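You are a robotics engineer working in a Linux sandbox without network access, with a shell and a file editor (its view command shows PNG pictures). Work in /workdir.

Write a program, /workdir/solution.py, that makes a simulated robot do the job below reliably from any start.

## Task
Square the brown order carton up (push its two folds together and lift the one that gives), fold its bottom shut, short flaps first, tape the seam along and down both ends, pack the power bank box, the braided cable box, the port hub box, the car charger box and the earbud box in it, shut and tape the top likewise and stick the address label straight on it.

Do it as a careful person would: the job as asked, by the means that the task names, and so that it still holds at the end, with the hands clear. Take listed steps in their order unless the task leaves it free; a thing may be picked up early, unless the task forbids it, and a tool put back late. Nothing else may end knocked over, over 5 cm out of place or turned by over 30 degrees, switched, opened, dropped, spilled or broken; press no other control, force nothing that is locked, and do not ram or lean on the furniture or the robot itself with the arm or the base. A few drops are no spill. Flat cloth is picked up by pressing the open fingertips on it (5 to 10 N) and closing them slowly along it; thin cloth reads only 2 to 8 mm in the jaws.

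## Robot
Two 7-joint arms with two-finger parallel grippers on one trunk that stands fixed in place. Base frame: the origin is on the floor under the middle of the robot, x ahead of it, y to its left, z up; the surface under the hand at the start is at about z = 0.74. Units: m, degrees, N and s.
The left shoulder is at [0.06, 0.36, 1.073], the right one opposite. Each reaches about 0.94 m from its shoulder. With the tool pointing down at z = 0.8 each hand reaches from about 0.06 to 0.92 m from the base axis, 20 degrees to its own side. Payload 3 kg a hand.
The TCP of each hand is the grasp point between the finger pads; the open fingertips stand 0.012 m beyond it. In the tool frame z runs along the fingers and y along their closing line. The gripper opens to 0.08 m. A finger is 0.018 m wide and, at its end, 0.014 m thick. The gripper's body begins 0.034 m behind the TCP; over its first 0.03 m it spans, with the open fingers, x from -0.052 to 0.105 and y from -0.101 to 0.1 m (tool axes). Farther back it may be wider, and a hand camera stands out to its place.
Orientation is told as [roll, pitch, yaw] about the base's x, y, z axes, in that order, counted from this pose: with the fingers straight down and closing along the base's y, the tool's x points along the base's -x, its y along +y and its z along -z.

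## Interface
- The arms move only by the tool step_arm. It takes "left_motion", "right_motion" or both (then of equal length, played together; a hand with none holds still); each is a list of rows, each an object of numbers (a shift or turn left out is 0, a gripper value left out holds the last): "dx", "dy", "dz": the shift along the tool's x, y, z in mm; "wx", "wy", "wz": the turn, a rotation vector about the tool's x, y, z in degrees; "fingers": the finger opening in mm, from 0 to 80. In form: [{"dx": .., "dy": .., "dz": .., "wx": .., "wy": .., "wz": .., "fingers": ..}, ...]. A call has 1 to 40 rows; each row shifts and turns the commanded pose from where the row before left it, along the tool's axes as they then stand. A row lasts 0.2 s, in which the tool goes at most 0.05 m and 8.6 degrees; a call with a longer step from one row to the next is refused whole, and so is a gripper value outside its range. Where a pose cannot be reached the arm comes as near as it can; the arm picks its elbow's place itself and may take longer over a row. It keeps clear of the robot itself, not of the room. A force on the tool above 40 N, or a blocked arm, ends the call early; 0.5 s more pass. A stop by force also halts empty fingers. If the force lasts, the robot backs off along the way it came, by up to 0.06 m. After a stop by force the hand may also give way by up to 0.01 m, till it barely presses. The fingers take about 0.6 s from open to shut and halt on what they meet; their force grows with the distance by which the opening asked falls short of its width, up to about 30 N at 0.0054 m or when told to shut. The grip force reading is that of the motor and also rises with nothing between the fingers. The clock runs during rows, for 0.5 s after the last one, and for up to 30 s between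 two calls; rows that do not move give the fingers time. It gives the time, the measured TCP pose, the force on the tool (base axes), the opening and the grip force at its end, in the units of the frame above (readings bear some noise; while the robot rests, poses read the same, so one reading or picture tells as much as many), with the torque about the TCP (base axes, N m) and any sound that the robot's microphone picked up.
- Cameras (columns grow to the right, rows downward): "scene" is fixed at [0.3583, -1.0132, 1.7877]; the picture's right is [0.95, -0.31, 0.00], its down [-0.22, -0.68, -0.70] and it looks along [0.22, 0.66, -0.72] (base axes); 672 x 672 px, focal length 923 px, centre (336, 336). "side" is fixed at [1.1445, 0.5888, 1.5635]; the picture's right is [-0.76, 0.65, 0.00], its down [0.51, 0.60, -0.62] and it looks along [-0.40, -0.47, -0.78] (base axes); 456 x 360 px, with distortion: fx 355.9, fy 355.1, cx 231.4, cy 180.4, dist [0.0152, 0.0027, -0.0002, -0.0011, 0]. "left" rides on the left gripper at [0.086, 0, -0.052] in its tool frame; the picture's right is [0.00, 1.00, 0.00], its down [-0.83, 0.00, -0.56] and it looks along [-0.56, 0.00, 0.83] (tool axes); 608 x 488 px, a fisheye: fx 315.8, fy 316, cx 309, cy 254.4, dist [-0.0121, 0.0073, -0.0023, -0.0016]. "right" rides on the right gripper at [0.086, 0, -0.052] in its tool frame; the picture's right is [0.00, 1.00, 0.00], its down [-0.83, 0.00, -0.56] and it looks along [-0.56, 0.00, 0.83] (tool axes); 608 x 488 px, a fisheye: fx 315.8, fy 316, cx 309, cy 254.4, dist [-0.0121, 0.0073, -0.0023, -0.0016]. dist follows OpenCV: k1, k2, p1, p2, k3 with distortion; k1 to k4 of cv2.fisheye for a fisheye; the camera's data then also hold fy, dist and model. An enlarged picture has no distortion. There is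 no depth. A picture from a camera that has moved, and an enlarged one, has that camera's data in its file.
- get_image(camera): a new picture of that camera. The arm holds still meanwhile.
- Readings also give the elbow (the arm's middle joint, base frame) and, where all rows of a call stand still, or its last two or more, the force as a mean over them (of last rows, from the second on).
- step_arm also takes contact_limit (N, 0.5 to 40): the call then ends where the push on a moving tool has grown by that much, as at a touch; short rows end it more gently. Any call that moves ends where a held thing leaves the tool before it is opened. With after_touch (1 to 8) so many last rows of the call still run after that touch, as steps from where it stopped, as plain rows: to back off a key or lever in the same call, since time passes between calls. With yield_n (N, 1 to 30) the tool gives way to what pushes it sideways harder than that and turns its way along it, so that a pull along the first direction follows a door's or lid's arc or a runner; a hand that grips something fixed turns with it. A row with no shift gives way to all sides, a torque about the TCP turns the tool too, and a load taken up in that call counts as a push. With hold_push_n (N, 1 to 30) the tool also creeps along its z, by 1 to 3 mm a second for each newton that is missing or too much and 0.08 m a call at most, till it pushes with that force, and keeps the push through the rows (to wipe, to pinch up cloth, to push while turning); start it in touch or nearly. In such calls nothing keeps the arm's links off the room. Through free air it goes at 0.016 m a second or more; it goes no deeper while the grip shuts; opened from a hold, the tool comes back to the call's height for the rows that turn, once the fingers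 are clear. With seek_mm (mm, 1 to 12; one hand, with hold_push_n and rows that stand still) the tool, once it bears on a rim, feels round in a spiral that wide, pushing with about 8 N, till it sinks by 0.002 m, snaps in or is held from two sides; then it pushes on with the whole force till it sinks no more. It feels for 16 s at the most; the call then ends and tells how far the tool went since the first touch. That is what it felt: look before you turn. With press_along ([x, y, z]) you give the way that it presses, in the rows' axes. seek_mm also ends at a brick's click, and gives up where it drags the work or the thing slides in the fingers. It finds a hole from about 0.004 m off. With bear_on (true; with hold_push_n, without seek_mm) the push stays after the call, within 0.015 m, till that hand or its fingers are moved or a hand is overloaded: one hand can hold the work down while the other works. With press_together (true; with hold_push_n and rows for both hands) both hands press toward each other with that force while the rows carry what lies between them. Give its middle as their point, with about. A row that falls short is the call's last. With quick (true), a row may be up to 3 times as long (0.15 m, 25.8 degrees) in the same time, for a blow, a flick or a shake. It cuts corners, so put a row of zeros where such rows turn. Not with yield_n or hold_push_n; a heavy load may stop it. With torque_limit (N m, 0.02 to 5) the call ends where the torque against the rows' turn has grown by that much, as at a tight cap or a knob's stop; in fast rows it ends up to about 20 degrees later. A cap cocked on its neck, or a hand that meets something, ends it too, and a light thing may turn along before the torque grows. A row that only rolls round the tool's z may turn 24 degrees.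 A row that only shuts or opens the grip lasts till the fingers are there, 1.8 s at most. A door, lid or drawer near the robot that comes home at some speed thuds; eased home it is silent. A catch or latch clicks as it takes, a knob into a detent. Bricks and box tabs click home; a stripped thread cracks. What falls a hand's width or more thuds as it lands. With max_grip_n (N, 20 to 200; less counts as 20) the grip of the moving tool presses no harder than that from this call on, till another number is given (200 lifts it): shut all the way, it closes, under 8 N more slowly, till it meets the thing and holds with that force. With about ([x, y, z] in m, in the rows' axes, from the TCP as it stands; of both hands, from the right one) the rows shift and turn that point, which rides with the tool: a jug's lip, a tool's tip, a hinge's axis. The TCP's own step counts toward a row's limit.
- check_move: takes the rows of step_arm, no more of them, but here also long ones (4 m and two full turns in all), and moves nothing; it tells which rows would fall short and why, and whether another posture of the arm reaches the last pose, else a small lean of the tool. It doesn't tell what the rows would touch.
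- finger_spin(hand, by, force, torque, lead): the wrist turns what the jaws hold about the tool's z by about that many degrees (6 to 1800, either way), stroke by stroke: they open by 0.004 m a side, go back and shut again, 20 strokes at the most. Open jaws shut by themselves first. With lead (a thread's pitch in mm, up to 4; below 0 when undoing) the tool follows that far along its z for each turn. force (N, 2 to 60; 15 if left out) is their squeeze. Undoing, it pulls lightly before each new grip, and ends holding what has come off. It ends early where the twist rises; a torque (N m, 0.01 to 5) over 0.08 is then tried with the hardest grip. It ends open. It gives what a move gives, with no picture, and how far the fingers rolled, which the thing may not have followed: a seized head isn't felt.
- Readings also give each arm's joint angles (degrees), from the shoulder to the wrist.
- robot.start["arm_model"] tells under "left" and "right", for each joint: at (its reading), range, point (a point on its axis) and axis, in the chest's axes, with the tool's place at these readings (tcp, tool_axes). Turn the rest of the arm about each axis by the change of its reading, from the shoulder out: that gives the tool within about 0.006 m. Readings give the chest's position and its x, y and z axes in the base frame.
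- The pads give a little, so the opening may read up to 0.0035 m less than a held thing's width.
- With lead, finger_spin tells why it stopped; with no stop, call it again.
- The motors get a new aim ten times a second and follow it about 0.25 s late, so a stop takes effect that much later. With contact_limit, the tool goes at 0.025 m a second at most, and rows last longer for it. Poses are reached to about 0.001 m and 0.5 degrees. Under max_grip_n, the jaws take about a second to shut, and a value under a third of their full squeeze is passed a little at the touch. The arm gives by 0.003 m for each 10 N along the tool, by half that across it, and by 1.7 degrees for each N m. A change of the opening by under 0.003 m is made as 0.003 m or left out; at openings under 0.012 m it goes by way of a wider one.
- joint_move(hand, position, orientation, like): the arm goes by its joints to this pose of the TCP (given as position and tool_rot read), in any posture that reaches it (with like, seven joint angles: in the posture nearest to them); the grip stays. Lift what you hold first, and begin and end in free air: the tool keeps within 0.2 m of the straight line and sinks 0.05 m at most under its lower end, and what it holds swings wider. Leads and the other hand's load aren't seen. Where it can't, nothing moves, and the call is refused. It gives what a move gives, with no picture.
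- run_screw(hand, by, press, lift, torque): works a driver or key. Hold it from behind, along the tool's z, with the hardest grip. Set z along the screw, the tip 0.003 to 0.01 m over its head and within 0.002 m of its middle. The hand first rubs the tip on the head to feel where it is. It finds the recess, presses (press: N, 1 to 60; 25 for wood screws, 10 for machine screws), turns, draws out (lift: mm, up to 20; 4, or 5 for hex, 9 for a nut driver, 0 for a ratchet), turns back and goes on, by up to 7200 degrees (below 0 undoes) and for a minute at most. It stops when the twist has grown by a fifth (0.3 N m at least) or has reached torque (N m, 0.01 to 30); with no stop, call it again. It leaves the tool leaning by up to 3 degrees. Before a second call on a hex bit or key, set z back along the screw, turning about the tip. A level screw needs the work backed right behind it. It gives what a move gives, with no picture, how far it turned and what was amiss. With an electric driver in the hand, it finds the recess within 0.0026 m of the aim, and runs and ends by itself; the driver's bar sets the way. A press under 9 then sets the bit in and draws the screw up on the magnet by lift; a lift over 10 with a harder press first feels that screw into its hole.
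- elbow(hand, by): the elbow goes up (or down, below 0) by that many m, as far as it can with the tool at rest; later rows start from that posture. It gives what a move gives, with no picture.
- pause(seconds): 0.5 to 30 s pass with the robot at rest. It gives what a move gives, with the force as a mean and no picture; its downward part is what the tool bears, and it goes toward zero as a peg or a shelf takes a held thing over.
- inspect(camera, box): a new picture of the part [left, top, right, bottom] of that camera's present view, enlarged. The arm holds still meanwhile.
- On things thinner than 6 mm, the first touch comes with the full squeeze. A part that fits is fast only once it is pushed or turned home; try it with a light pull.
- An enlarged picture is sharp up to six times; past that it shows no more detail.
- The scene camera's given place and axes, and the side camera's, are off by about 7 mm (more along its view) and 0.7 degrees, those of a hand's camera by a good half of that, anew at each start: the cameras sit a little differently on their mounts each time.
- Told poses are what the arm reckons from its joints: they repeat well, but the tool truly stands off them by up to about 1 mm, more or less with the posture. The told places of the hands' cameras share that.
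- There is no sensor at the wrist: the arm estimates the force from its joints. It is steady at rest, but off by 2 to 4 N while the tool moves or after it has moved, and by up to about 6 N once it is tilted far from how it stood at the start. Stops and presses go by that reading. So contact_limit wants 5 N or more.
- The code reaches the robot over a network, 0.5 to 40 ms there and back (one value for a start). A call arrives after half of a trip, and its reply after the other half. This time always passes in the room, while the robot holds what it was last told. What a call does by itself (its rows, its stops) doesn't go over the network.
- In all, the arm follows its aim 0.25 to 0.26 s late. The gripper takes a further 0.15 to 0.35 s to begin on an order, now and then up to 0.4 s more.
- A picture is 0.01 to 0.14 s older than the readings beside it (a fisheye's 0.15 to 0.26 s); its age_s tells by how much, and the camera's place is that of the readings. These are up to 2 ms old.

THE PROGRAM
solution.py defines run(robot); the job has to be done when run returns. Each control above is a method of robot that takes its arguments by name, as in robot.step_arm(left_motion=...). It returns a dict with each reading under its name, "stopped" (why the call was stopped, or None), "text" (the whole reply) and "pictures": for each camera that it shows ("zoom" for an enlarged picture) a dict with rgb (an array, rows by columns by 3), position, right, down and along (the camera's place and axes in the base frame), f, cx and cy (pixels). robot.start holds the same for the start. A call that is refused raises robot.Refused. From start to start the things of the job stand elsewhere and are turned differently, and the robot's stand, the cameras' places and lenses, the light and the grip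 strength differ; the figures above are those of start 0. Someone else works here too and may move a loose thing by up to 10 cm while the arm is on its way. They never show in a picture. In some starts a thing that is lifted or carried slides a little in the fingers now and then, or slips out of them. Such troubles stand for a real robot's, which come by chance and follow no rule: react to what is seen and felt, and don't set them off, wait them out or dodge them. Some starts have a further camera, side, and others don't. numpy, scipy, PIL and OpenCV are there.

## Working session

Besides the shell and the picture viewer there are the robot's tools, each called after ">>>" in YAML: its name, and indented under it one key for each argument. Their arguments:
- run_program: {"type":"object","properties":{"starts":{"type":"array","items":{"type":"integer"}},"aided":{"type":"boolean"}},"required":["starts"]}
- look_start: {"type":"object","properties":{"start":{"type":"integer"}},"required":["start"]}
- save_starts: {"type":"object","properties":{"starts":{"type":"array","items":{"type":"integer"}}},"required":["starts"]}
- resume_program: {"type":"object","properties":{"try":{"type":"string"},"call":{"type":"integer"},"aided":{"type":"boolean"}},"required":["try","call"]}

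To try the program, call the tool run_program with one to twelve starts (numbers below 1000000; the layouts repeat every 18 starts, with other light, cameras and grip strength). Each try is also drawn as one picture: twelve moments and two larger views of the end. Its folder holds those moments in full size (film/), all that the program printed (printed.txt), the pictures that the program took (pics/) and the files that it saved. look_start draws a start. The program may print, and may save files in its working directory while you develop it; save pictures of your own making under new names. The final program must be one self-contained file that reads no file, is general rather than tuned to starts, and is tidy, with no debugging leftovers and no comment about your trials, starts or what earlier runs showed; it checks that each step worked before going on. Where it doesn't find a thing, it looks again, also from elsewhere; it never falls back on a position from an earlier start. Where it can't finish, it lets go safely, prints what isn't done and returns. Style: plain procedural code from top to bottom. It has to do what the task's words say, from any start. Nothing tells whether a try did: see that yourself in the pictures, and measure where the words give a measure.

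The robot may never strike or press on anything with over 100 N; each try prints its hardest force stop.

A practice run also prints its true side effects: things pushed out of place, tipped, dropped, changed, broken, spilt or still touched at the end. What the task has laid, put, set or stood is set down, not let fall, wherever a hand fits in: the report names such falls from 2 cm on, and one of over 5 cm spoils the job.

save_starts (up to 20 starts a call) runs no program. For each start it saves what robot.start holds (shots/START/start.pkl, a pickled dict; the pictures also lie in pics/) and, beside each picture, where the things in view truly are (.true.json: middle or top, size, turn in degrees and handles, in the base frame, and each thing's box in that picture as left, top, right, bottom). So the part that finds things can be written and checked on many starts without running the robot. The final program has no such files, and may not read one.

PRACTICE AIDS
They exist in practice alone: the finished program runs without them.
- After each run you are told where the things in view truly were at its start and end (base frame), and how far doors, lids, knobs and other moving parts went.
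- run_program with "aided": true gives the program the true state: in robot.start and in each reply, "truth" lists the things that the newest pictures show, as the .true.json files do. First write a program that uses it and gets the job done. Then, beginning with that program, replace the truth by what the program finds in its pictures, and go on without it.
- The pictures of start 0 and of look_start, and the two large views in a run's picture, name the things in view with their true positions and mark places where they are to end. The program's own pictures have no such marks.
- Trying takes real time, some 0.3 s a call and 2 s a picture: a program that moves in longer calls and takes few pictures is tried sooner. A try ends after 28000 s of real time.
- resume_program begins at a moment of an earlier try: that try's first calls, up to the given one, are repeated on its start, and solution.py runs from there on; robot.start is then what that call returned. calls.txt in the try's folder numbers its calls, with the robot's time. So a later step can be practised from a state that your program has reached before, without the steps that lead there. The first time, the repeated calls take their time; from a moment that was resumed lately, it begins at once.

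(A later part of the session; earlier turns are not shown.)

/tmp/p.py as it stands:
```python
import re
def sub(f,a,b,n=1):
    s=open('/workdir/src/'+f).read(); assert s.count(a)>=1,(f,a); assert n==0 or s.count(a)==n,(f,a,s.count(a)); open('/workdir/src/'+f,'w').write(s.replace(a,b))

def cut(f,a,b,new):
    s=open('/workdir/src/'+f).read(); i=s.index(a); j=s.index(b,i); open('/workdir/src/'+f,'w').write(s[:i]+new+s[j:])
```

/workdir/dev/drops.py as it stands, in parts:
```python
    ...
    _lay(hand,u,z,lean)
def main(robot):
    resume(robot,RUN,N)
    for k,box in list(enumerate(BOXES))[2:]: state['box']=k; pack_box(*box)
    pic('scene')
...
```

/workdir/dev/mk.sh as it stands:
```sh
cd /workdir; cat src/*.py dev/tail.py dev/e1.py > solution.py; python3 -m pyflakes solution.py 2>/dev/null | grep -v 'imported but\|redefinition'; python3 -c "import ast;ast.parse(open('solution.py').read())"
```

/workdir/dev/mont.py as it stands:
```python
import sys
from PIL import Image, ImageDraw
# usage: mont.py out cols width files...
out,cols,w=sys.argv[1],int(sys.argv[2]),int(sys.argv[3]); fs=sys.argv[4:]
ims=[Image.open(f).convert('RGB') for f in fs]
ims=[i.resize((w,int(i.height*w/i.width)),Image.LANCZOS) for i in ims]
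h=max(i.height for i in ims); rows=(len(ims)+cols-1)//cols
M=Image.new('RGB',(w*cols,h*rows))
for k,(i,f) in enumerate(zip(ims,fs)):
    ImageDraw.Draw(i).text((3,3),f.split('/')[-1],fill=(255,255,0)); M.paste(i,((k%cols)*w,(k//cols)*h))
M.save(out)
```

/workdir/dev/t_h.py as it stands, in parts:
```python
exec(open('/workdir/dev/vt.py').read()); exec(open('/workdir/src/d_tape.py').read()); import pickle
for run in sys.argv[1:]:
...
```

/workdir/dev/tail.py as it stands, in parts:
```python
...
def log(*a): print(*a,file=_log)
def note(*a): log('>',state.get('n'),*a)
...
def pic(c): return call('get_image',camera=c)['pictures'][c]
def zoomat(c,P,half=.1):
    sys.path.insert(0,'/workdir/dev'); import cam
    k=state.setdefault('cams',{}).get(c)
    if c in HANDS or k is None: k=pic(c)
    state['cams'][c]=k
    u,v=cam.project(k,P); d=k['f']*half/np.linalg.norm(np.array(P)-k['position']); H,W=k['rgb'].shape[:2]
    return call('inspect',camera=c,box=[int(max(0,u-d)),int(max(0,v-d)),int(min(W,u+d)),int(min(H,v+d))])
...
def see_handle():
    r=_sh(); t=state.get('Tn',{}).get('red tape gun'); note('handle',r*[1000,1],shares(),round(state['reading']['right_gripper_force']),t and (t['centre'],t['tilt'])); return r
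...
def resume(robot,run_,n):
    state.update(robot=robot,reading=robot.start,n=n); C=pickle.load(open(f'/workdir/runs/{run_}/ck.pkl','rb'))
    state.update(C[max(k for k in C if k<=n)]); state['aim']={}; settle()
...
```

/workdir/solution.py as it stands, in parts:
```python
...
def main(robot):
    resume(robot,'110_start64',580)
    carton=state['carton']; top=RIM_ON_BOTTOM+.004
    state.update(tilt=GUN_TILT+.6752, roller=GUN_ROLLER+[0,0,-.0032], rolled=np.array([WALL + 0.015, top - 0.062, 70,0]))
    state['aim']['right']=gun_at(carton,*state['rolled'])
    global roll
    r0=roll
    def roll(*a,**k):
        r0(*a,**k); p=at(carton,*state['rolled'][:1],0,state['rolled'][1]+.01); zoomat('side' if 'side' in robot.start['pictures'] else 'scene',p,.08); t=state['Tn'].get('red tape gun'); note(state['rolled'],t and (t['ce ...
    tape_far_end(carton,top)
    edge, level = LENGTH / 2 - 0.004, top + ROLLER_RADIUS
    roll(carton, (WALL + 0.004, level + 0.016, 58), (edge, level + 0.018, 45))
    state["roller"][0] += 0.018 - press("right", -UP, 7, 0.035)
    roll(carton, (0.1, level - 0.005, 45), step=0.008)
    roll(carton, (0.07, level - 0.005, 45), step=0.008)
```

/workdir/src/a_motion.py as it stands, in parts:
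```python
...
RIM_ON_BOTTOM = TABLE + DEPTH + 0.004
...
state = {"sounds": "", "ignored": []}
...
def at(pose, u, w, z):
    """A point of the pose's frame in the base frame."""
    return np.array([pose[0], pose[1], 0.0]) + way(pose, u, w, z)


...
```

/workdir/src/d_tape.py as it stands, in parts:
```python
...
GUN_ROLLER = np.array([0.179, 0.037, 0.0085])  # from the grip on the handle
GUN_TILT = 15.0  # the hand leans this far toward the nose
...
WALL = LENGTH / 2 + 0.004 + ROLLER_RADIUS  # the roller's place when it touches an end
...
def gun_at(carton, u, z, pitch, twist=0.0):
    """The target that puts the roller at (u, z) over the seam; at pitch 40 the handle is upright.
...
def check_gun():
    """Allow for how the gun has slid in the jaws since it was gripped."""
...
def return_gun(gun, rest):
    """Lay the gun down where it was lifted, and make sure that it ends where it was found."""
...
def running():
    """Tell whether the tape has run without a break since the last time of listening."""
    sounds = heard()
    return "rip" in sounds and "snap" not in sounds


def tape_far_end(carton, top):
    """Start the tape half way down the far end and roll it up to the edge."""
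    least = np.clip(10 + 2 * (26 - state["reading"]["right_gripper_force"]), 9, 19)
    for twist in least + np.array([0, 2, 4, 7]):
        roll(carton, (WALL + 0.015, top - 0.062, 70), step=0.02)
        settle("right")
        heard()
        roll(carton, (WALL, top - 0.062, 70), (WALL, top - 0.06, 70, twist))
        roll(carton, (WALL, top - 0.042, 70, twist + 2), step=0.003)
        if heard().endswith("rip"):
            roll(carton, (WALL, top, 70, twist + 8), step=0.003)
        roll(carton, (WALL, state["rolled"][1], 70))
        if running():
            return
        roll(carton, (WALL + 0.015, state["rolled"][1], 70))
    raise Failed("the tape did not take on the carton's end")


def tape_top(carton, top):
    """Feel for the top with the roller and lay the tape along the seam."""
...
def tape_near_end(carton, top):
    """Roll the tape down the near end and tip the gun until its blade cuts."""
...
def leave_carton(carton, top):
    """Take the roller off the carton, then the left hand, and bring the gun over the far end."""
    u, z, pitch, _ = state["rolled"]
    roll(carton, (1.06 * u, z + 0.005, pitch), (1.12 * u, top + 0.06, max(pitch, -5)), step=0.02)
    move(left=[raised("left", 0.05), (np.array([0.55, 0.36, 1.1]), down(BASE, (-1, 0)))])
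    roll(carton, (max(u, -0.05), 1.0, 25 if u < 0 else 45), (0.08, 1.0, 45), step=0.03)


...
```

```bash
cd /workdir && sed -E 's/ q\[[^]]*\]//; s/ [a-z][TBW]=[-0-9]+//g' runs/111_start64/log.txt | cut -c1-150; ls runs/111_start64/pics/*.png | tr '\n' ' '; python3 dev/mont.py v/a.png 4 380 runs/111_start64/pics/*zoom*.png
```

```text
#581 roll:1040 t1056 L(-1,1,23)w78.7 R(1,0,-2)w22.0 [ 0.916 -0.188  0.922]
> 583 [ 0.162  0.786 70.     0.   ] ([0.916, -0.18, 0.881], 150.0, 91)
#584 roll:1040 t1058 L(-2,2,23)w78.7 R(6,-3,-4)w27.6 [ 0.904 -0.183  0.925] !['heard: rip']
> 585 [ 0.147  0.788 70.    19.   ] ([0.902, -0.174, 0.881], 148.0, 89)
#586 roll:1040 t1060 L(-3,2,24)w78.7 R(8,-6,-5)w28.5 [ 0.904 -0.183  0.943] !['heard: snap, rip']
> 587 [ 0.147  0.806 70.    21.   ] ([0.902, -0.174, 0.899], 146.0, 90)
#588 roll:1040 t1064 L(-1,1,23)w79.0 R(1,-0,-3)w22.6 [ 0.903 -0.181  0.985] !['heard: rip']
> 589 [ 0.147  0.848 70.    27.   ] ([0.885, -0.16, 0.946], 144.0, 93)
#590 roll:1040 t1066 L(-2,1,24)w79.0 R(1,0,-2)w22.0 [ 0.903 -0.18   0.984]
> 591 [ 0.147  0.848 70.     0.   ] ([0.902, -0.168, 0.938], 140.0, 95)
#592 roll:1040 t1072 L(-1,1,23)w79.0 R(1,-2,-2)w22.0 [ 0.825 -0.137  1.054]
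> 593 [ 0.126  0.878 45.     0.   ] ([0.842, -0.134, 1.009], 103.0, 96)
#594 press:190 t1072 L(-1,2,23)w79.0 R(1,-1,-3)w22.0 [ 0.825 -0.137  1.05 ]
#595 press:190 t1073 L(-2,1,24)w79.0 R(2,-2,-3)w22.0 [ 0.825 -0.137  1.048]
#596 press:190 t1074 L(-1,1,23)w79.0 R(2,-1,-2)w22.0 [ 0.826 -0.138  1.045]
#597 press:190 t1075 L(-2,1,23)w79.0 R(1,-2,-2)w22.0 [ 0.825 -0.138  1.042]
#598 press:190 t1075 L(-1,1,23)w79.0 R(0,-2,-2)w22.0 [ 0.825 -0.138  1.038]
#599 press:190 t1076 L(-1,1,23)w79.0 R(1,-2,-0)w22.0 [ 0.825 -0.137  1.037]
#600 press:190 t1077 L(-0,1,22)w79.0 R(3,1,2)w22.0 [ 0.827 -0.137  1.035]
#601 press:190 t1078 L(-1,1,23)w79.0 R(4,-0,5)w22.0 [ 0.826 -0.138  1.035]
#602 press:190 t1078 L(-1,1,23)w79.0 R(5,-1,6)w22.0 [ 0.826 -0.138  1.035]
#603 roll:1040 t1080 L(-0,1,22)w79.0 R(7,-7,10)w23.9 [ 0.804 -0.127  1.038]
> 604 [ 0.1    0.855 45.     0.   ] ([0.827, -0.127, 0.996], 40.0, 98)
#605 roll:1040 t1081 L(-1,1,22)w79.0 R(6,-6,9)w27.3 [ 0.778 -0.113  1.037]
> 606 [ 0.07   0.855 45.     0.   ] ([0.806, -0.116, 1.001], 5.0, 99)
runs/111_start64/pics/634_scene.png runs/111_start64/pics/635_zoom.png runs/111_start64/pics/637_zoom.png runs/111_start64/pics/639_zoom.png runs/111_start64/pics/641_zoom.png runs/111_start64/pics/643_zoom.png runs/111_start64/pics/645_zoom.png runs/111_start64/pics/656_zoom.png runs/111_start64/pics/658_zoom.png 
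```

View /workdir/v/a.png

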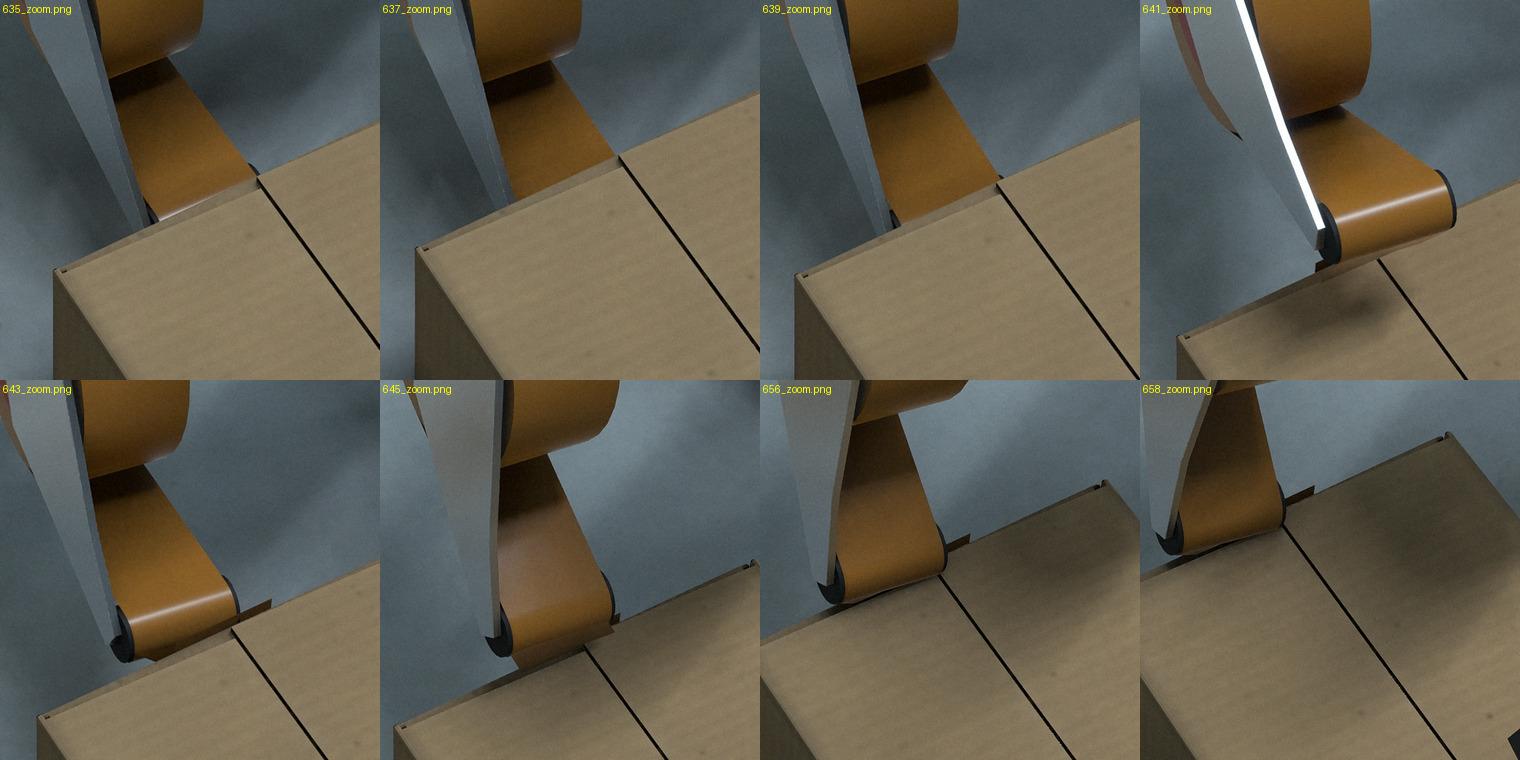

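```bash
cd /workdir && cat > dev/e1.py <<'E'
def main(robot):
    resume(robot,'110_start64',580)
    carton=state['carton']; top=RIM_ON_BOTTOM+.004
    state.update(handle=np.array([.00178,.261]),tilt=GUN_TILT+.6752, roller=GUN_ROLLER+[0,0,-.0032], rolled=np.array([WALL + 0.015, top - 0.062, 70,0]))
    state['aim']['right']=gun_at(carton,*state['rolled'])
    def z():
        p=at(carton,*state['rolled'][:1],0,state['rolled'][1]+.01); zoomat('scene',p,.08); t=state['Tn'].get('red tape gun'); note(state['rolled'],t and (t['centre'],t['yaw'],t['tilt']))
    tape_far_end(carton,top); z()
    check_gun()
    roll(carton,state['rolled'][:3]); z()
    global roll
    r0=roll
    def roll(*a,**k): r0(*a,**k); z()
    tape_top(carton,top)
    see_handle()
    tape_near_end(carton,top)
    see_handle()
    roll=r0
    leave_carton(carton,top)
    return_gun(np.array([0.641,-0.541,89]),np.array([0.641,-0.541,89]))
E
sed -i 's/^    global roll$//; s/^def main(robot):/def main(robot):\n    global roll/; /return_gun/d' dev/e1.py; echo "    pic('side'); pic('left')" >> dev/e1.py; sh dev/mk.sh
```

```text
(no output)
```

>>> resume_program:
  try: "110_start64"
  call: 580
  aided: true

```text
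start 64: the program ran to its end; ended at 1095 s after 22 calls; force stops 0; side effects: order carton back top is still touched; order carton front top is still touched; order gun is still touched; picture: runs/112_start64/film.png
truly, at the start (base frame, m): brown order carton middle [0.692, 0.07, 0.742], turned -98.0 degrees; power bank box middle [0.83, 0.278, 0.758], turned 3.0 degrees; brown order carton inside top [0.648, 0.075, 0.833], turned -98.0 degrees; braided cable box middle [0.865, 0.368, 0.753], turned 5.0 degrees; port hub box middle [0.883, -0.16, 0.754], turned -7.0 degrees; car charger box middle [0.693, 0.39, 0.758], turned 9.0 degrees; earbud box middle [0.686, 0.273, 0.759], turned -19.0 degrees; address label middle [0.797, -0.447, 0.815], turned -111.0 degrees; brown order carton back bottom flap middle [0.573, -0.096, 0.752], turned to 0.0 degrees (shut 90.0, open 0.0); brown order carton back wall middle [0.668, -0.109, 0.752], turned to 178.0 degrees (shut 90.0, open 0.0); brown order carton back top flap middle [0.764, -0.122, 0.752], turned to 0.0 degrees (shut 90.0, open 0.0); red tape gun middle [0.665, -0.444, 0.769], turned 89.0 degrees; brown order carton front bottom flap middle [0.597, 0.082, 0.742], turned to 0.0 degrees (shut 90.0, open 0.0); brown order carton left bottom flap middle [0.606, 0.122, 0.749], turned to 0.0 degrees (shut 90.0, open 0.0)
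truly, at the end (base frame, m): brown order carton middle [0.629, -0.128, 0.792], turned 152.0 degrees; address label middle [0.797, -0.447, 0.815], turned -111.0 degrees; brown order carton right top flap middle [0.595, -0.003, 0.839], turned to 90.0 degrees (shut 90.0, open 0.0); brown order carton right wall middle [0.554, 0.017, 0.792], turned to 88.0 degrees (shut 90.0, open 0.0); brown order carton back top flap middle [0.69, -0.003, 0.843], turned to 90.3 degrees (shut 90.0, open 0.0); brown order carton front top flap middle [0.651, -0.087, 0.843], turned to 90.3 degrees (shut 90.0, open 0.0); red tape gun middle [0.905, -0.167, 0.867], turned 139.0 degrees; brown order carton back wall middle [0.711, 0.037, 0.792], turned to 92.0 degrees (shut 90.0, open 0.0); brown order carton left top flap middle [0.745, -0.088, 0.839], turned to 90.0 degrees (shut 90.0, open 0.0); brown order carton left wall middle [0.786, -0.108, 0.792], turned to 88.0 degrees (shut 90.0, open 0.0); label feeder middle [0.821, -0.457, 0.777], turned -111.0 degrees; carton leaflet middle [1.093, 0.082, 0.873], turned -83.0 degrees
truly, parts that move: brown order carton back bottom flap turns from 90 (shut) to 0 (open) degrees: 0 at the start, 0 to 0 on the way, 0 at the end; brown order carton back wall turns from 90 (shut) to 0 (open) degrees: 178 at the start, 92 to 178 on the way, 92 at the end; brown order carton back top flap turns from 90 (shut) to 0 (open) degrees: 0 at the start, 0 to 90.3 on the way, 90.3 at the end; brown order carton front bottom flap turns from 90 (shut) to 0 (open) degrees: 0 at the start, 0 to 0 on the way, 0 at the end; brown order carton left bottom flap turns from 90 (shut) to 0 (open) degrees: 0 at the start, 0 to 0 on the way, 0 at the end; brown order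 carton right top flap turns from 90 (shut) to 0 (open) degrees: 90 at the start, 90 to 90 on the way, 90 at the end; brown order carton right wall turns from 90 (shut) to 0 (open) degrees: 88 at the start, 88 to 88 on the way, 88 at the end; brown order carton front top flap turns from 90 (shut) to 0 (open) degrees: 90.3 at the start, 90.3 to 90.3 on the way, 90.3 at the end
```

```bash
cd /workdir && sed -E 's/ q\[[^]]*\]//; s/ [a-z][TBW]=[-0-9]+//g' runs/112_start64/log.txt | cut -c1-150; python3 dev/mont.py v/a.png 2 500 runs/112_start64/pics/*zoom*.png runs/112_start64/pics/*right.png
```

```text
#581 roll:1040 t1056 L(-1,1,23)w78.7 R(1,0,-2)w22.0 [ 0.916 -0.188  0.922]
#582 roll:1040 t1058 L(-1,1,23)w78.7 R(8,-5,-3)w27.6 [ 0.904 -0.183  0.925] !['heard: rip']
#583 roll:1040 t1060 L(-2,1,23)w78.7 R(7,-5,-4)w28.2 [ 0.904 -0.184  0.942] !['heard: snap, rip']
#584 roll:1040 t1063 L(-2,2,23)w79.0 R(2,-2,-5)w22.3 [ 0.903 -0.18   0.984]
#585 roll:1040 t1066 L(-2,1,23)w79.0 R(3,-2,-4)w22.0 [ 0.903 -0.18   0.984]
#586 roll:1040 t1067 L(-1,1,23)w79.0 R(0,-1,-3)w22.0 [ 0.916 -0.188  0.984]
#587 roll:1040 t1069 L(-1,1,23)w79.0 R(2,-1,-4)w22.0 [ 0.915 -0.188  0.923] !['heard: snap']
#588 roll:1040 t1071 L(-2,1,23)w79.0 R(8,-4,-3)w28.8 [ 0.905 -0.183  0.926]
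#589 roll:1040 t1073 L(-2,1,23)w79.0 R(7,-4,-6)w29.5 [ 0.904 -0.183  0.943]
#590 roll:1040 t1075 L(-2,1,23)w79.0 R(1,-1,-1)w22.3 [ 0.903 -0.181  0.942]
#591 roll:1040 t1076 L(-2,1,23)w79.0 R(2,-2,-3)w22.0 [ 0.916 -0.188  0.942]
#592 roll:1040 t1077 L(-1,1,23)w79.0 R(1,-2,-3)w22.0 [ 0.916 -0.188  0.923]
#593 roll:1040 t1080 L(-2,1,23)w79.0 R(7,-5,-3)w30.4 [ 0.905 -0.184  0.926]
#594 roll:1040 t1082 L(-2,1,23)w79.0 R(8,-3,-5)w31.3 [ 0.905 -0.183  0.943]
#595 roll:1040 t1084 L(-2,1,23)w79.0 R(2,-1,-2)w22.6 [ 0.903 -0.181  0.942]
#596 roll:1040 t1085 L(-2,1,23)w79.0 R(1,0,-3)w22.0 [ 0.916 -0.187  0.943]
#597 roll:1040 t1086 L(-1,1,23)w79.0 R(1,-2,-3)w22.0 [ 0.916 -0.188  0.922]
#598 roll:1040 t1089 L(-2,1,23)w79.0 R(8,-4,-3)w32.9 [ 0.904 -0.183  0.926]
#599 roll:1040 t1091 L(-2,2,24)w79.0 R(6,-5,-4)w34.1 [ 0.904 -0.183  0.944]
#600 roll:1040 t1094 L(-2,1,24)w79.0 R(2,-1,-2)w23.2 [ 0.902 -0.181  0.943]
#601 roll:1040 t1095 L(-2,2,23)w79.0 R(3,-1,-3)w22.6 [ 0.915 -0.188  0.942]
> 601 FAILED the tape did not take on the carton's endTraceback (most recent call last):
  File "/workdir/dev/mont.py", line 5, in <module>
    ims=[Image.open(f).convert('RGB') for f in fs]
         ~~~~~~~~~~^^^
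    fp = builtins.open(filename, "rb")
FileNotFoundError: [Errno 2] No such file or directory: 'runs/112_start64/pics/*zoom*.png'
```

```bash
cd /workdir && cat > /tmp/q.py <<'E'
exec(open('/tmp/p.py').read())
sub('d_tape.py','''        roll(carton, (WALL, state["rolled"][1], 70))
        if running():''','''        roll(carton, (WALL, state["rolled"][1], 70))
        check_gun()
        if running():''')
E
python3 /tmp/q.py; cat > dev/e1.py <<'E'
def main(robot):
    resume(robot,'110_start64',580)
    carton=state['carton']; top=RIM_ON_BOTTOM+.004
    state.update(handle=np.array([.00178,.261]),tilt=GUN_TILT+.6752, roller=GUN_ROLLER+[0,0,-.0032], rolled=np.array([WALL + 0.015, top - 0.062, 70,0]))
    state['aim']['right']=gun_at(carton,*state['rolled'])
    tape_far_end(carton,top)
    tape_top(carton,top)
    see_handle()
    tape_near_end(carton,top)
    see_handle()
    leave_carton(carton,top)
    pic('side'); pic('scene')
E
sh dev/mk.sh; cat > dev/s.sh <<'E'
sed -E 's/ q\[[^]]*\]//; s/ [a-z][TBW]=[-0-9]+//g' runs/$1/log.txt | grep -v -E 'look:|press:[0-9]+ t[0-9]+ [^!]*$' | cut -c1-${2:-150}
E
```

```text
(no output)
```

>>> resume_program:
  try: "110_start64"
  call: 580
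  aided: true

```text
start 64: the program ran to its end; ended at 1149 s after 54 calls; force stops 0; side effects: order gun is still touched; picture: runs/113_start64/film.png
truly, at the start (base frame, m): brown order carton middle [0.692, 0.07, 0.742], turned -98.0 degrees; power bank box middle [0.83, 0.278, 0.758], turned 3.0 degrees; brown order carton inside top [0.648, 0.075, 0.833], turned -98.0 degrees; braided cable box middle [0.865, 0.368, 0.753], turned 5.0 degrees; port hub box middle [0.883, -0.16, 0.754], turned -7.0 degrees; car charger box middle [0.693, 0.39, 0.758], turned 9.0 degrees; earbud box middle [0.686, 0.273, 0.759], turned -19.0 degrees; address label middle [0.797, -0.447, 0.815], turned -111.0 degrees; brown order carton back bottom flap middle [0.573, -0.096, 0.752], turned to 0.0 degrees (shut 90.0, open 0.0); brown order carton back wall middle [0.668, -0.109, 0.752], turned to 178.0 degrees (shut 90.0, open 0.0); brown order carton back top flap middle [0.764, -0.122, 0.752], turned to 0.0 degrees (shut 90.0, open 0.0); red tape gun middle [0.665, -0.444, 0.769], turned 89.0 degrees; brown order carton front bottom flap middle [0.597, 0.082, 0.742], turned to 0.0 degrees (shut 90.0, open 0.0); brown order carton left bottom flap middle [0.606, 0.122, 0.749], turned to 0.0 degrees (shut 90.0, open 0.0)
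truly, at the end (base frame, m): brown order carton middle [0.63, -0.128, 0.792], turned 152.0 degrees; address label middle [0.797, -0.447, 0.815], turned -111.0 degrees; red tape gun middle [0.798, -0.12, 1.132], turned 147.0 degrees; brown order carton left top flap middle [0.746, -0.088, 0.839], turned to 89.9 degrees (shut 90.0, open 0.0); brown order carton front top flap middle [0.652, -0.088, 0.843], turned to 90.1 degrees (shut 90.0, open 0.0); brown order carton back top flap middle [0.69, -0.004, 0.843], turned to 90.1 degrees (shut 90.0, open 0.0); brown order carton left wall middle [0.787, -0.109, 0.792], turned to 88.1 degrees (shut 90.0, open 0.0); brown order carton right top flap middle [0.596, -0.003, 0.839], turned to 89.9 degrees (shut 90.0, open 0.0); brown order carton back wall middle [0.712, 0.036, 0.792], turned to 91.9 degrees (shut 90.0, open 0.0)
truly, parts that move: brown order carton back bottom flap turns from 90 (shut) to 0 (open) degrees: 0 at the start, 0 to 0 on the way, 0 at the end; brown order carton back wall turns from 90 (shut) to 0 (open) degrees: 178 at the start, 91.9 to 178 on the way, 91.9 at the end; brown order carton back top flap turns from 90 (shut) to 0 (open) degrees: 0 at the start, 0 to 90.3 on the way, 90.1 at the end; brown order carton front bottom flap turns from 90 (shut) to 0 (open) degrees: 0 at the start, 0 to 0 on the way, 0 at the end; brown order carton left bottom flap turns from 90 (shut) to 0 (open) degrees: 0 at the start, 0 to 0 on the way, 0 at the end; brown order carton right top flap turns from 90 (shut) to 0 (open) degrees: 90 at the start, 89.9 to 90 on the way, 89.9 at the end; brown order carton right wall turns from 90 (shut) to 0 (open) degrees: 88 at the start, 88 to 88.1 on the way,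 88.1 at the end; brown order carton front top flap turns from 90 (shut) to 0 (open) degrees: 90.3 at the start, 90.1 to 90.3 on the way, 90.1 at the end
```

```bash
cd /workdir && sh dev/s.sh 113_start64
```

```text
#581 roll:1040 t1056 L(-1,1,23)w78.7 R(2,1,-2)w22.0 [ 0.916 -0.188  0.922]
#582 roll:1040 t1058 L(-2,1,23)w78.7 R(6,-4,-3)w27.6 [ 0.905 -0.183  0.925] !['heard: rip']
#583 roll:1040 t1060 L(-1,1,23)w78.7 R(8,-5,-5)w28.5 [ 0.904 -0.184  0.942] !['heard: snap, rip']
#584 roll:1040 t1063 L(-1,1,23)w79.0 R(2,-1,-5)w22.3 [ 0.903 -0.18   0.985]
#585 roll:1040 t1066 L(-1,1,23)w79.0 R(3,-2,-5)w22.0 [ 0.903 -0.181  0.984]
> 587 handle [0.821 5.691] [0.67, 0.68] 21 ([0.902, -0.167, 0.937], 95)
> 587 slid -0.001 5.4299
#588 roll:1040 t1068 L(-1,1,23)w79.0 R(0,-0,-4)w22.0 [ 0.915 -0.19   0.984]
#589 roll:1040 t1070 L(-2,1,23)w79.0 R(-1,-1,-4)w22.0 [ 0.914 -0.19   0.923] !['heard: snap']
#590 roll:1040 t1072 L(-2,2,24)w79.0 R(8,-4,-4)w29.5 [ 0.904 -0.186  0.926] !['heard: rip']
#591 roll:1040 t1074 L(-2,1,23)w79.0 R(6,-4,-4)w30.1 [ 0.904 -0.185  0.943] !['heard: rip, snap, rip']
#592 roll:1040 t1077 L(-1,2,24)w79.0 R(8,-4,-6)w33.2 [ 0.904 -0.186  0.985] !['heard: rip, rip']
#593 roll:1040 t1080 L(-2,2,24)w79.0 R(2,-2,-3)w22.3 [ 0.902 -0.183  0.984]
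> 595 handle [1.472 7.836] [0.58, 0.59] 21 ([0.896, -0.169, 0.925], 92)
> 595 slid -0.0003 7.5749
#596 roll:1040 t1086 L(-2,2,24)w79.0 R(2,-2,-2)w22.0 [ 0.823 -0.14   1.054]
#598 press:190 t1088 L(-1,1,23)w79.0 R(2,-1,5)w22.0 [ 0.824 -0.14   1.052] !['heard: rip']
#599 roll:1040 t1090 L(-0,1,22)w79.0 R(2,-2,7)w22.0 [ 0.775 -0.113  1.052] !['heard: rip']
#600 tape_top:1075 t1093 L(-2,2,9)w79.7 [0.684 0.042 0.859] R(2,-0,7)w22.0
#604 roll:1040 t1104 L(-7,4,26)w79.7 R(3,-2,6)w22.0 [0.531 0.022 1.056] !['heard: rip, rip, rip, rip, rip, rip']
> 606 handle [1.974 8.277] [0.56, 0.56] 21 ([0.565, 0.011, 1.006], 90)
#607 roll:1040 t1114 L(-6,3,26)w79.7 R(1,-1,-3)w22.0 [0.391 0.098 0.95 ]
#608 roll:1040 t1116 L(-6,3,26)w79.7 R(0,-1,-2)w22.0 [0.369 0.11  0.895]
#609 press:190 t1117 L(-6,3,25)w79.7 R(-1,0,-2)w22.0 [0.37  0.109 0.895] !['heard: rip']
#613 roll:1040 t1122 L(-5,2,26)w79.7 R(-4,1,-0)w22.9 [0.374 0.108 0.875] !['heard: rip, rip']
#614 roll:1040 t1123 L(-5,2,25)w79.7 R(-5,3,-1)w23.2 [0.375 0.106 0.857] !['heard: snap, rip']
#615 roll:1040 t1126 L(-6,3,26)w79.7 R(1,-2,-4)w23.2 [0.419 0.083 0.944]
#626 roll:1040 t1135 L(-5,3,26)w79.7 R(-4,0,-3)w23.6 [0.443 0.069 0.952] !['heard: snap']
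#627 roll:1040 t1136 L(-5,2,25)w79.7 R(2,-3,-3)w23.9 [0.403 0.092 0.933]
> 629 handle [0.689 8.618] [0.57, 0.57] 21 ([0.456, 0.072, 0.91], 90)
#630 roll:1040 t1140 L(-5,3,26)w79.7 R(-0,-2,-4)w23.9 [0.411 0.086 1.072]
#631 leave_carton:1106 t1144 L(-0,-1,2)w80.0 [0.55  0.358 1.1  ]
#632 roll:1040 t1148 R(0,-1,-2)w22.0 [ 0.783 -0.12   1.192]
```

```bash
cd /workdir && cat > /tmp/q.py <<'E'
exec(open('/tmp/p.py').read())
sub('d_tape.py','np.clip(10 + 2 * (26 - state["reading"]["right_gripper_force"]), 9, 19)','np.clip(10 + 2.5 * (26 - state["reading"]["right_gripper_force"]), 9, 22)')
E
python3 /tmp/q.py; sed -i "s/    pic('side'); pic('scene')/    pic('scene')/" dev/e1.py; sh dev/mk.sh
```

```text
(no output)
```

>>> resume_program:
  try: "110_start64"
  call: 580
  aided: true

```text
start 64: the program ran to its end; ended at 1112 s after 32 calls; force stops 0; side effects: order carton back top is still touched; order carton front top is still touched; order gun is still touched; picture: runs/114_start64/film.png
truly, at the start (base frame, m): brown order carton middle [0.692, 0.07, 0.742], turned -98.0 degrees; power bank box middle [0.83, 0.278, 0.758], turned 3.0 degrees; brown order carton inside top [0.648, 0.075, 0.833], turned -98.0 degrees; braided cable box middle [0.865, 0.368, 0.753], turned 5.0 degrees; port hub box middle [0.883, -0.16, 0.754], turned -7.0 degrees; car charger box middle [0.693, 0.39, 0.758], turned 9.0 degrees; earbud box middle [0.686, 0.273, 0.759], turned -19.0 degrees; address label middle [0.797, -0.447, 0.815], turned -111.0 degrees; brown order carton back bottom flap middle [0.573, -0.096, 0.752], turned to 0.0 degrees (shut 90.0, open 0.0); brown order carton back wall middle [0.668, -0.109, 0.752], turned to 178.0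 degrees (shut 90.0, open 0.0); brown order carton back top flap middle [0.764, -0.122, 0.752], turned to 0.0 degrees (shut 90.0, open 0.0); red tape gun middle [0.665, -0.444, 0.769], turned 89.0 degrees; brown order carton front bottom flap middle [0.597, 0.082, 0.742], turned to 0.0 degrees (shut 90.0, open 0.0); brown order carton left bottom flap middle [0.606, 0.122, 0.749], turned to 0.0 degrees (shut 90.0, open 0.0)
truly, at the end (base frame, m): brown order carton middle [0.629, -0.127, 0.792], turned 152.0 degrees; address label middle [0.797, -0.447, 0.815], turned -111.0 degrees; brown order carton right top flap middle [0.595, -0.003, 0.839], turned to 90.0 degrees (shut 90.0, open 0.0); brown order carton right wall middle [0.554, 0.018, 0.792], turned to 88.0 degrees (shut 90.0, open 0.0); brown order carton back top flap middle [0.689, -0.003, 0.843], turned to 90.3 degrees (shut 90.0, open 0.0); brown order carton front top flap middle [0.651, -0.087, 0.843], turned to 90.3 degrees (shut 90.0, open 0.0); red tape gun middle [0.89, -0.165, 0.901], turned 146.0 degrees; brown order carton back wall middle [0.711, 0.037, 0.792], turned to 92.0 degrees (shut 90.0, open 0.0); brown order carton left top flap middle [0.745, -0.088, 0.839], turned to 90.0 degrees (shut 90.0, open 0.0); brown order carton left wall middle [0.786, -0.108, 0.792], turned to 88.0 degrees (shut 90.0, open 0.0); label feeder middle [0.821, -0.457, 0.777], turned -111.0 degrees; carton leaflet middle [1.093, 0.082, 0.873], turned -83.0 degrees
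truly, parts that move: brown order carton back bottom flap turns from 90 (shut) to 0 (open) degrees: 0 at the start, 0 to 0 on the way, 0 at the end; brown order carton back wall turns from 90 (shut) to 0 (open) degrees: 178 at the start, 92 to 178 on the way, 92 at the end; brown order carton back top flap turns from 90 (shut) to 0 (open) degrees: 0 at the start, 0 to 90.3 on the way, 90.3 at the end; brown order carton front bottom flap turns from 90 (shut) to 0 (open) degrees: 0 at the start, 0 to 0 on the way, 0 at the end; brown order carton left bottom flap turns from 90 (shut) to 0 (open) degrees: 0 at the start, 0 to 0 on the way, 0 at the end; brown order carton right top flap turns from 90 (shut) to 0 (open) degrees: 90 at the start, 90 to 90 on the way, 90 at the end; brown order carton right wall turns from 90 (shut) to 0 (open) degrees: 88 at the start, 88 to 88 on the way, 88 at the end; brown order carton front top flap turns from 90 (shut) to 0 (open) degrees: 90.3 at the start, 90.3 to 90.3 on the way, 90.3 at the end
```

```bash
cd /workdir && sh dev/s.sh 114_start64
```

```text
#581 roll:1040 t1056 L(-1,1,23)w78.7 R(1,0,-2)w22.0 [ 0.916 -0.188  0.922]
#582 roll:1040 t1058 L(-2,1,23)w78.7 R(9,-5,-2)w28.5 [ 0.905 -0.184  0.926] !['heard: rip']
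#583 roll:1040 t1060 L(-2,3,23)w78.7 R(8,-7,-5)w29.5 [ 0.905 -0.184  0.944] !['heard: snap, rip']
#584 roll:1040 t1063 L(-1,1,23)w79.0 R(2,-2,-5)w22.9 [ 0.903 -0.18   0.984] !['heard: snap']
#585 roll:1040 t1066 L(-2,1,24)w79.0 R(3,-2,-4)w22.0 [ 0.903 -0.181  0.984]
> 587 handle [0.487 6.917] [0.64, 0.63] 21 ([0.902, -0.167, 0.936], 96)
> 587 slid -0.0013 6.6557
#588 roll:1040 t1068 L(-1,1,23)w79.0 R(0,-1,-4)w22.0 [ 0.915 -0.19   0.984]
#589 roll:1040 t1070 L(-1,0,23)w79.0 R(-0,-1,-4)w22.0 [ 0.915 -0.19   0.923]
#590 roll:1040 t1072 L(-2,2,23)w79.0 R(8,-4,-4)w30.4 [ 0.903 -0.185  0.925] !['heard: rip']
#591 roll:1040 t1074 L(-2,2,23)w79.0 R(6,-4,-4)w31.6 [ 0.903 -0.184  0.943] !['heard: rip']
#592 roll:1040 t1077 L(-2,1,23)w79.0 R(8,-5,-5)w34.7 [ 0.904 -0.185  0.985] !['heard: snap, rip, rip']
#593 roll:1040 t1080 L(-1,1,23)w79.0 R(3,-3,-3)w22.6 [ 0.902 -0.182  0.984]
> 595 handle [0.503 8.093] [0.58, 0.58] 21 ([0.895, -0.169, 0.924], 91)
> 595 slid -0.0013 7.8319
#596 roll:1040 t1083 L(-2,2,24)w79.0 R(-0,-0,-4)w22.3 [ 0.914 -0.189  0.984]
#597 roll:1040 t1084 L(-1,1,23)w79.0 R(2,-1,-2)w22.0 [ 0.914 -0.189  0.922] !['heard: snap']
#598 roll:1040 t1087 L(-2,2,24)w79.0 R(8,-4,-2)w32.5 [ 0.904 -0.185  0.926] !['heard: rip, rip']
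#599 roll:1040 t1089 L(-2,2,24)w79.0 R(8,-5,-4)w33.8 [ 0.904 -0.185  0.944] !['heard: rip']
#600 roll:1040 t1092 L(-2,2,24)w79.0 R(9,-6,-5)w36.9 [ 0.905 -0.186  0.985] !['heard: rip, snap, rip']
#601 roll:1040 t1095 L(-2,1,24)w79.0 R(0,-1,-4)w23.2 [ 0.902 -0.183  0.985]
> 603 handle [0.247 9.549] [0.48, 0.48] 21 ([0.893, -0.166, 0.91], 92)
> 603 slid -0.0015 9.2877
#604 roll:1040 t1098 L(-2,1,23)w79.0 R(-1,-1,-2)w22.9 [ 0.915 -0.19   0.985]
#605 roll:1040 t1099 L(-2,2,24)w79.0 R(1,-2,-0)w22.0 [ 0.915 -0.189  0.924] !['heard: snap, rip']
#606 roll:1040 t1102 L(-3,2,24)w79.0 R(14,-7,1)w34.1 [ 0.906 -0.187  0.927]
#607 roll:1040 t1104 L(-3,2,24)w79.0 R(8,-6,-4)w36.0 [ 0.904 -0.185  0.942] !['heard: rip']
#608 roll:1040 t1107 L(-2,2,23)w79.0 R(12,-7,-3)w39.7 [ 0.904 -0.186  0.984] !['heard: rip, snap, rip']
#609 roll:1040 t1110 L(-2,2,23)w79.0 R(0,-1,-3)w23.6 [ 0.902 -0.183  0.984]
> 611 handle [ 0.1   11.775] [0.51, 0.45] 21 ([0.89, -0.165, 0.901], 92)
> 611 slid -0.0017 11.5139
> 611 FAILED the gun has slid too far in the jaws
```

```bash
cd /workdir && cat > /tmp/q.py <<'E'
exec(open('/tmp/p.py').read())
sub('d_tape.py','np.clip(10 + 2.5 * (26 - state["reading"]["right_gripper_force"]), 9, 22)','np.clip(10 + 2 * (26 - state["reading"]["right_gripper_force"]), 9, 19)')
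E
python3 /tmp/q.py; sh dev/s.sh 110_start55 | awk -F'[#> ]+' '$2>=24 && $2<=85' ; echo; sh dev/s.sh 110_start80 | awk -F'[#> ]+' '$2>=24 && $2<=70' | grep -E 'drag|lying|open_tube'
```

```text
> 25 mounts 0.89 [-0.9  2.6 -0.5 -0.   0.  -0.3] [ 3.4  0.6  1.  -0.3 -0.1  0. ] None
#26 go_home:222 t26 L(-1,1,-1)w80.2 [0.62  0.28  1.159] R(-1,-2,-1)w80.2 [ 0.621 -0.279  1.16 ] q[-17, 0, 21, 106, 15, 73, -74] 
#27 go_home:229 t28 L(-2,-0,-1)w80.2 [0.62  0.28  1.159] 
#28 find_lying:570 t29 L(-2,-1,-0)w80.2 [0.62 0.28 1.16] R(2,-3,1)w80.2 [ 0.62 -0.28  1.16] q[-17, 0, 21, 106, 15, 73, -74] 
> 31 lying [  0.658   0.107 -89.852] 2.7 err None [0.95, 0.46, 0.95, 0.29] 
#32 search:438 t32 R(-1,-2,0)w80.2 [ 0.72  -0.36   1.081] 
> 34 gun [ 0.644 -0.485 95.95 ] err  [0.93, 0.44, 0.7, 0.45]
#35 search:438 t35 R(0,-2,-0)w80.2 [ 0.66  -0.559  1.06 ] 
> 37 gun [ 0.645 -0.485 96.208] err  [0.99, 0.53, 0.48, 0.54]
#38 open_tube:646 t40 L(-0,1,-1)w60.0 [0.657 0.206 0.894] R(1,-1,-0)w60.0 [ 0.66  -0.173  0.892] q[0, 27, 18, 109, -12, 44, -64] 
> 41 hover 0.7561 [0.    0.001 0.031]
#42 open_tube:652 t42 L(-1,1,-0)w60.0 [0.656 0.224 0.803] R(2,-1,-0)w60.0 [ 0.66  -0.191  0.802] q[0, 37, 15, 109, -16, 35, -63] 
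#43 open_tube:654 t45 L(-0,-2,1)w60.0 [0.658 0.258 0.772] R(1,-2,-0)w60.0 [ 0.659 -0.224  0.772] q[-2, 40, 14, 110, -17, 31, -66] 
#44 open_tube:655 t46 L(0,0,0)w60.0 [0.659 0.257 0.77 ] R(1,-4,-0)w60.0 [ 0.659 -0.221  0.765] q[-1, 40, 14, 110, -17, 31, -65]  !['row 3 (left hand):
> 44 FAILED there is no room beside the folds
#45 back_off:241 t47 L(1,1,-1)w74.1 [0.658 0.258 0.77 ] R(2,-1,1)w74.1 [ 0.66  -0.221  0.766] q[-1, 40, 14, 110, -17, 31, -65] 
#46 back_off:247 t48 R(0,-1,0)w74.1 [ 0.659 -0.221  0.805] 
#47 back_off:247 t51 R(2,-0,0)w74.1 [ 0.658 -0.223  1.061] 
#48 back_off:247 t52 L(-1,1,-0)w74.1 [0.658 0.258 0.81 ] 
#49 back_off:247 t56 L(-1,1,-2)w74.1 [0.661 0.258 1.059] 
#50 go_home:222 t57 L(-0,-0,1)w80.2 [0.623 0.281 1.16 ] R(-0,-2,1)w80.2 [ 0.619 -0.281  1.16 ] q[-15, 0, 18, 106, 16, 73, -74] 
#51 go_home:229 t58 L(-1,0,0)w80.2 [0.62 0.28 1.16] 
#52 go_home:222 t59 L(-0,0,1)w80.2 [0.62  0.28  1.161] R(-0,-2,0)w80.2 [ 0.619 -0.281  1.16 ] q[-15, 0, 18, 106, 15, 73, -74] 
#53 go_home:229 t60 L(-0,0,1)w80.2 [0.62  0.28  1.161] 
#54 find_lying:570 t61 L(0,1,1)w80.2 [0.62  0.28  1.159] R(-1,-2,0)w80.2 [ 0.619 -0.281  1.16 ] q[-15, 0, 18, 106, 15, 73, -74] 
> 57 lying [  0.658   0.107 -89.837] 2.6 err None [0.97, 0.45, 0.96, 0.28] 
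#58 search:438 t64 R(1,-3,-2)w80.2 [ 0.719 -0.361  1.08 ] 
> 60 gun [ 0.644 -0.485 95.932] err  [0.9, 0.66, 0.44, 0.46]
#61 search:438 t68 R(-0,-2,-0)w80.2 [ 0.659 -0.56   1.06 ] 
> 63 gun [ 0.645 -0.485 96.076] err  [1.0, 0.53, 0.48, 0.54]
#64 open_tube:646 t72 L(-0,2,0)w60.0 [0.656 0.206 0.891] R(2,-3,-0)w60.0 [ 0.66  -0.174  0.893] q[1, 27, 17, 109, -11, 44, -65] 
> 67 hover 0.7215 [-0.     0.001 -0.004]
#68 open_tube:652 t74 L(1,0,0)w60.0 [0.657 0.224 0.801] R(2,-3,1)w60.0 [ 0.66  -0.191  0.804] q[1, 36, 14, 110, -14, 34, -64] 
#69 open_tube:654 t76 L(-0,-0,-0)w60.0 [0.657 0.259 0.772] R(0,-4,0)w60.0 [ 0.659 -0.225  0.771] q[0, 39, 13, 110, -15, 31, -67] 
#70 open_tube:655 t77 L(-1,0,1)w60.0 [0.658 0.252 0.757] R(0,-1,0)w60.0 [ 0.659 -0.217  0.756] q[0, 41, 12, 109, -16, 30, -66] 
#71 open_tube:656 t78 L(1,2,-1)w60.0 [0.657 0.251 0.753] R(-0,-1,1)w60.0 [ 0.659 -0.216  0.752] q[0, 42, 12, 109, -16, 30, -66] 
#72 open_tube:661 t87 L(0,7,-2)w60.0 [0.658 0.185 0.754] R(1,-6,4)w60.0 [ 0.66  -0.23   0.865] q[-3, 28, 16, 112, -11, 40, -70] 
#73 open_tube:661 t88 L(-0,8,-2)w60.0 [0.658 0.168 0.754] R(-1,-5,4)w60.0 [ 0.66  -0.247  0.867] q[-5, 27, 16, 113, -11, 40, -72] 
#74 open_tube:666 t96 L(-1,0,0)w60.0 [0.658 0.152 0.756] R(-0,-2,0)w60.0 [ 0.66  -0.245  0.89 ] q[-5, 25, 17, 113, -10, 42, -72] 
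#75 open_tube:666 t97 L(-2,0,3)w59.7 [0.658 0.156 0.754] R(-0,-2,1)w60.0 [ 0.659 -0.261  0.881] q[-6, 25, 16, 114, -10, 41, -74] 
#76 open_tube:668 t99 L(0,0,-2)w60.0 [0.659 0.188 0.999] R(1,-2,-0)w60.0 [ 0.66  -0.253  1.049] q[-8, 12, 19, 106, -4, 62, -77] 
#77 go_home:222 t101 L(-1,0,-1)w80.2 [0.621 0.281 1.159] R(0,-2,2)w80.2 [ 0.621 -0.281  1.16 ] q[-13, 0, 16, 106, 15, 73, -74] 
#78 go_home:229 t102 L(-1,-1,-0)w80.2 [0.62 0.28 1.16] 
#79 find_lying:570 t103 L(-1,-1,0)w80.2 [0.62 0.28 1.16] R(2,-1,2)w80.2 [ 0.62  -0.28   1.159] q[-13, 0, 16, 106, 15, 73, -74] 
> 82 lying [  0.659   0.003 -90.223] 48.3 err None [0.95, 0.94, 0.24, 0.24] 
#83 stand_tube:684 t110 L(-6,0,3)w50.2 [ 0.47  -0.058  0.881] 
#84 stand_tube:686 t111 L(-7,0,2)w50.2 [ 0.54  -0.057  0.881] 
#85 grip:674 t113 L(-7,-0,1)w3.4 [ 0.54  -0.057  0.88 ] 

#27 find_lying:570 t25 L(0,0,-0)w80.1 [0.62 0.28 1.16] R(-1,1,-2)w80.1 [ 0.62 -0.28  1.16] q[-9, 0, 12, 106, 15, 73, -74] 
> 30 lying [  0.679   0.079 -75.981] 2.3 err None [0.96, 0.45, 0.96, 0.96] 
#37 drag:601 t36 R(0,0,-0)w80.1 [ 0.727 -0.115  0.835] 
#38 drag:603 t39 R(-1,-0,1)w80.1 [ 0.727 -0.115  0.772] 
#45 drag:608 t45 R(-0,-4,9)w80.1 [ 0.721 -0.08   0.764] 
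#46 drag:609 t46 R(-1,1,-2)w80.1 [ 0.717 -0.078  0.828] 
#48 find_lying:570 t50 L(-0,1,0)w80.1 [0.62 0.28 1.16] R(-2,0,-0)w80.1 [ 0.619 -0.28   1.16 ] q[-9, 0, 12, 106, 15, 73, -74] 
> 51 lying [  0.676   0.107 -77.147] 2.2 err None [0.97, 0.96] 
#52 drag:601 t54 R(-0,0,1)w80.1 [ 0.721 -0.088  0.835] 
#53 drag:603 t57 R(-0,-1,0)w80.1 [ 0.722 -0.088  0.773] 
#60 drag:608 t62 R(0,-5,10)w80.1 [ 0.72  -0.082  0.764] 
#61 drag:609 t63 R(-0,-1,-1)w80.1 [ 0.718 -0.08   0.829] 
#63 find_lying:570 t66 L(0,1,-0)w80.1 [0.62  0.28  1.159] R(-1,-0,-0)w80.1 [ 0.62  -0.279  1.16 ] q[-8, 0, 11, 106, 15, 73, -74] 
> 66 lying [  0.677   0.112 -77.76 ] 2.2 err None [0.97, 0.96] 
#67 open_tube:646 t70 L(-1,-0,0)w60.0 [0.656 0.211 0.892] R(-1,0,-0)w60.0 [ 0.736 -0.16   0.892] q[5, 39, 13, 88, -10, 53, -80] 
```

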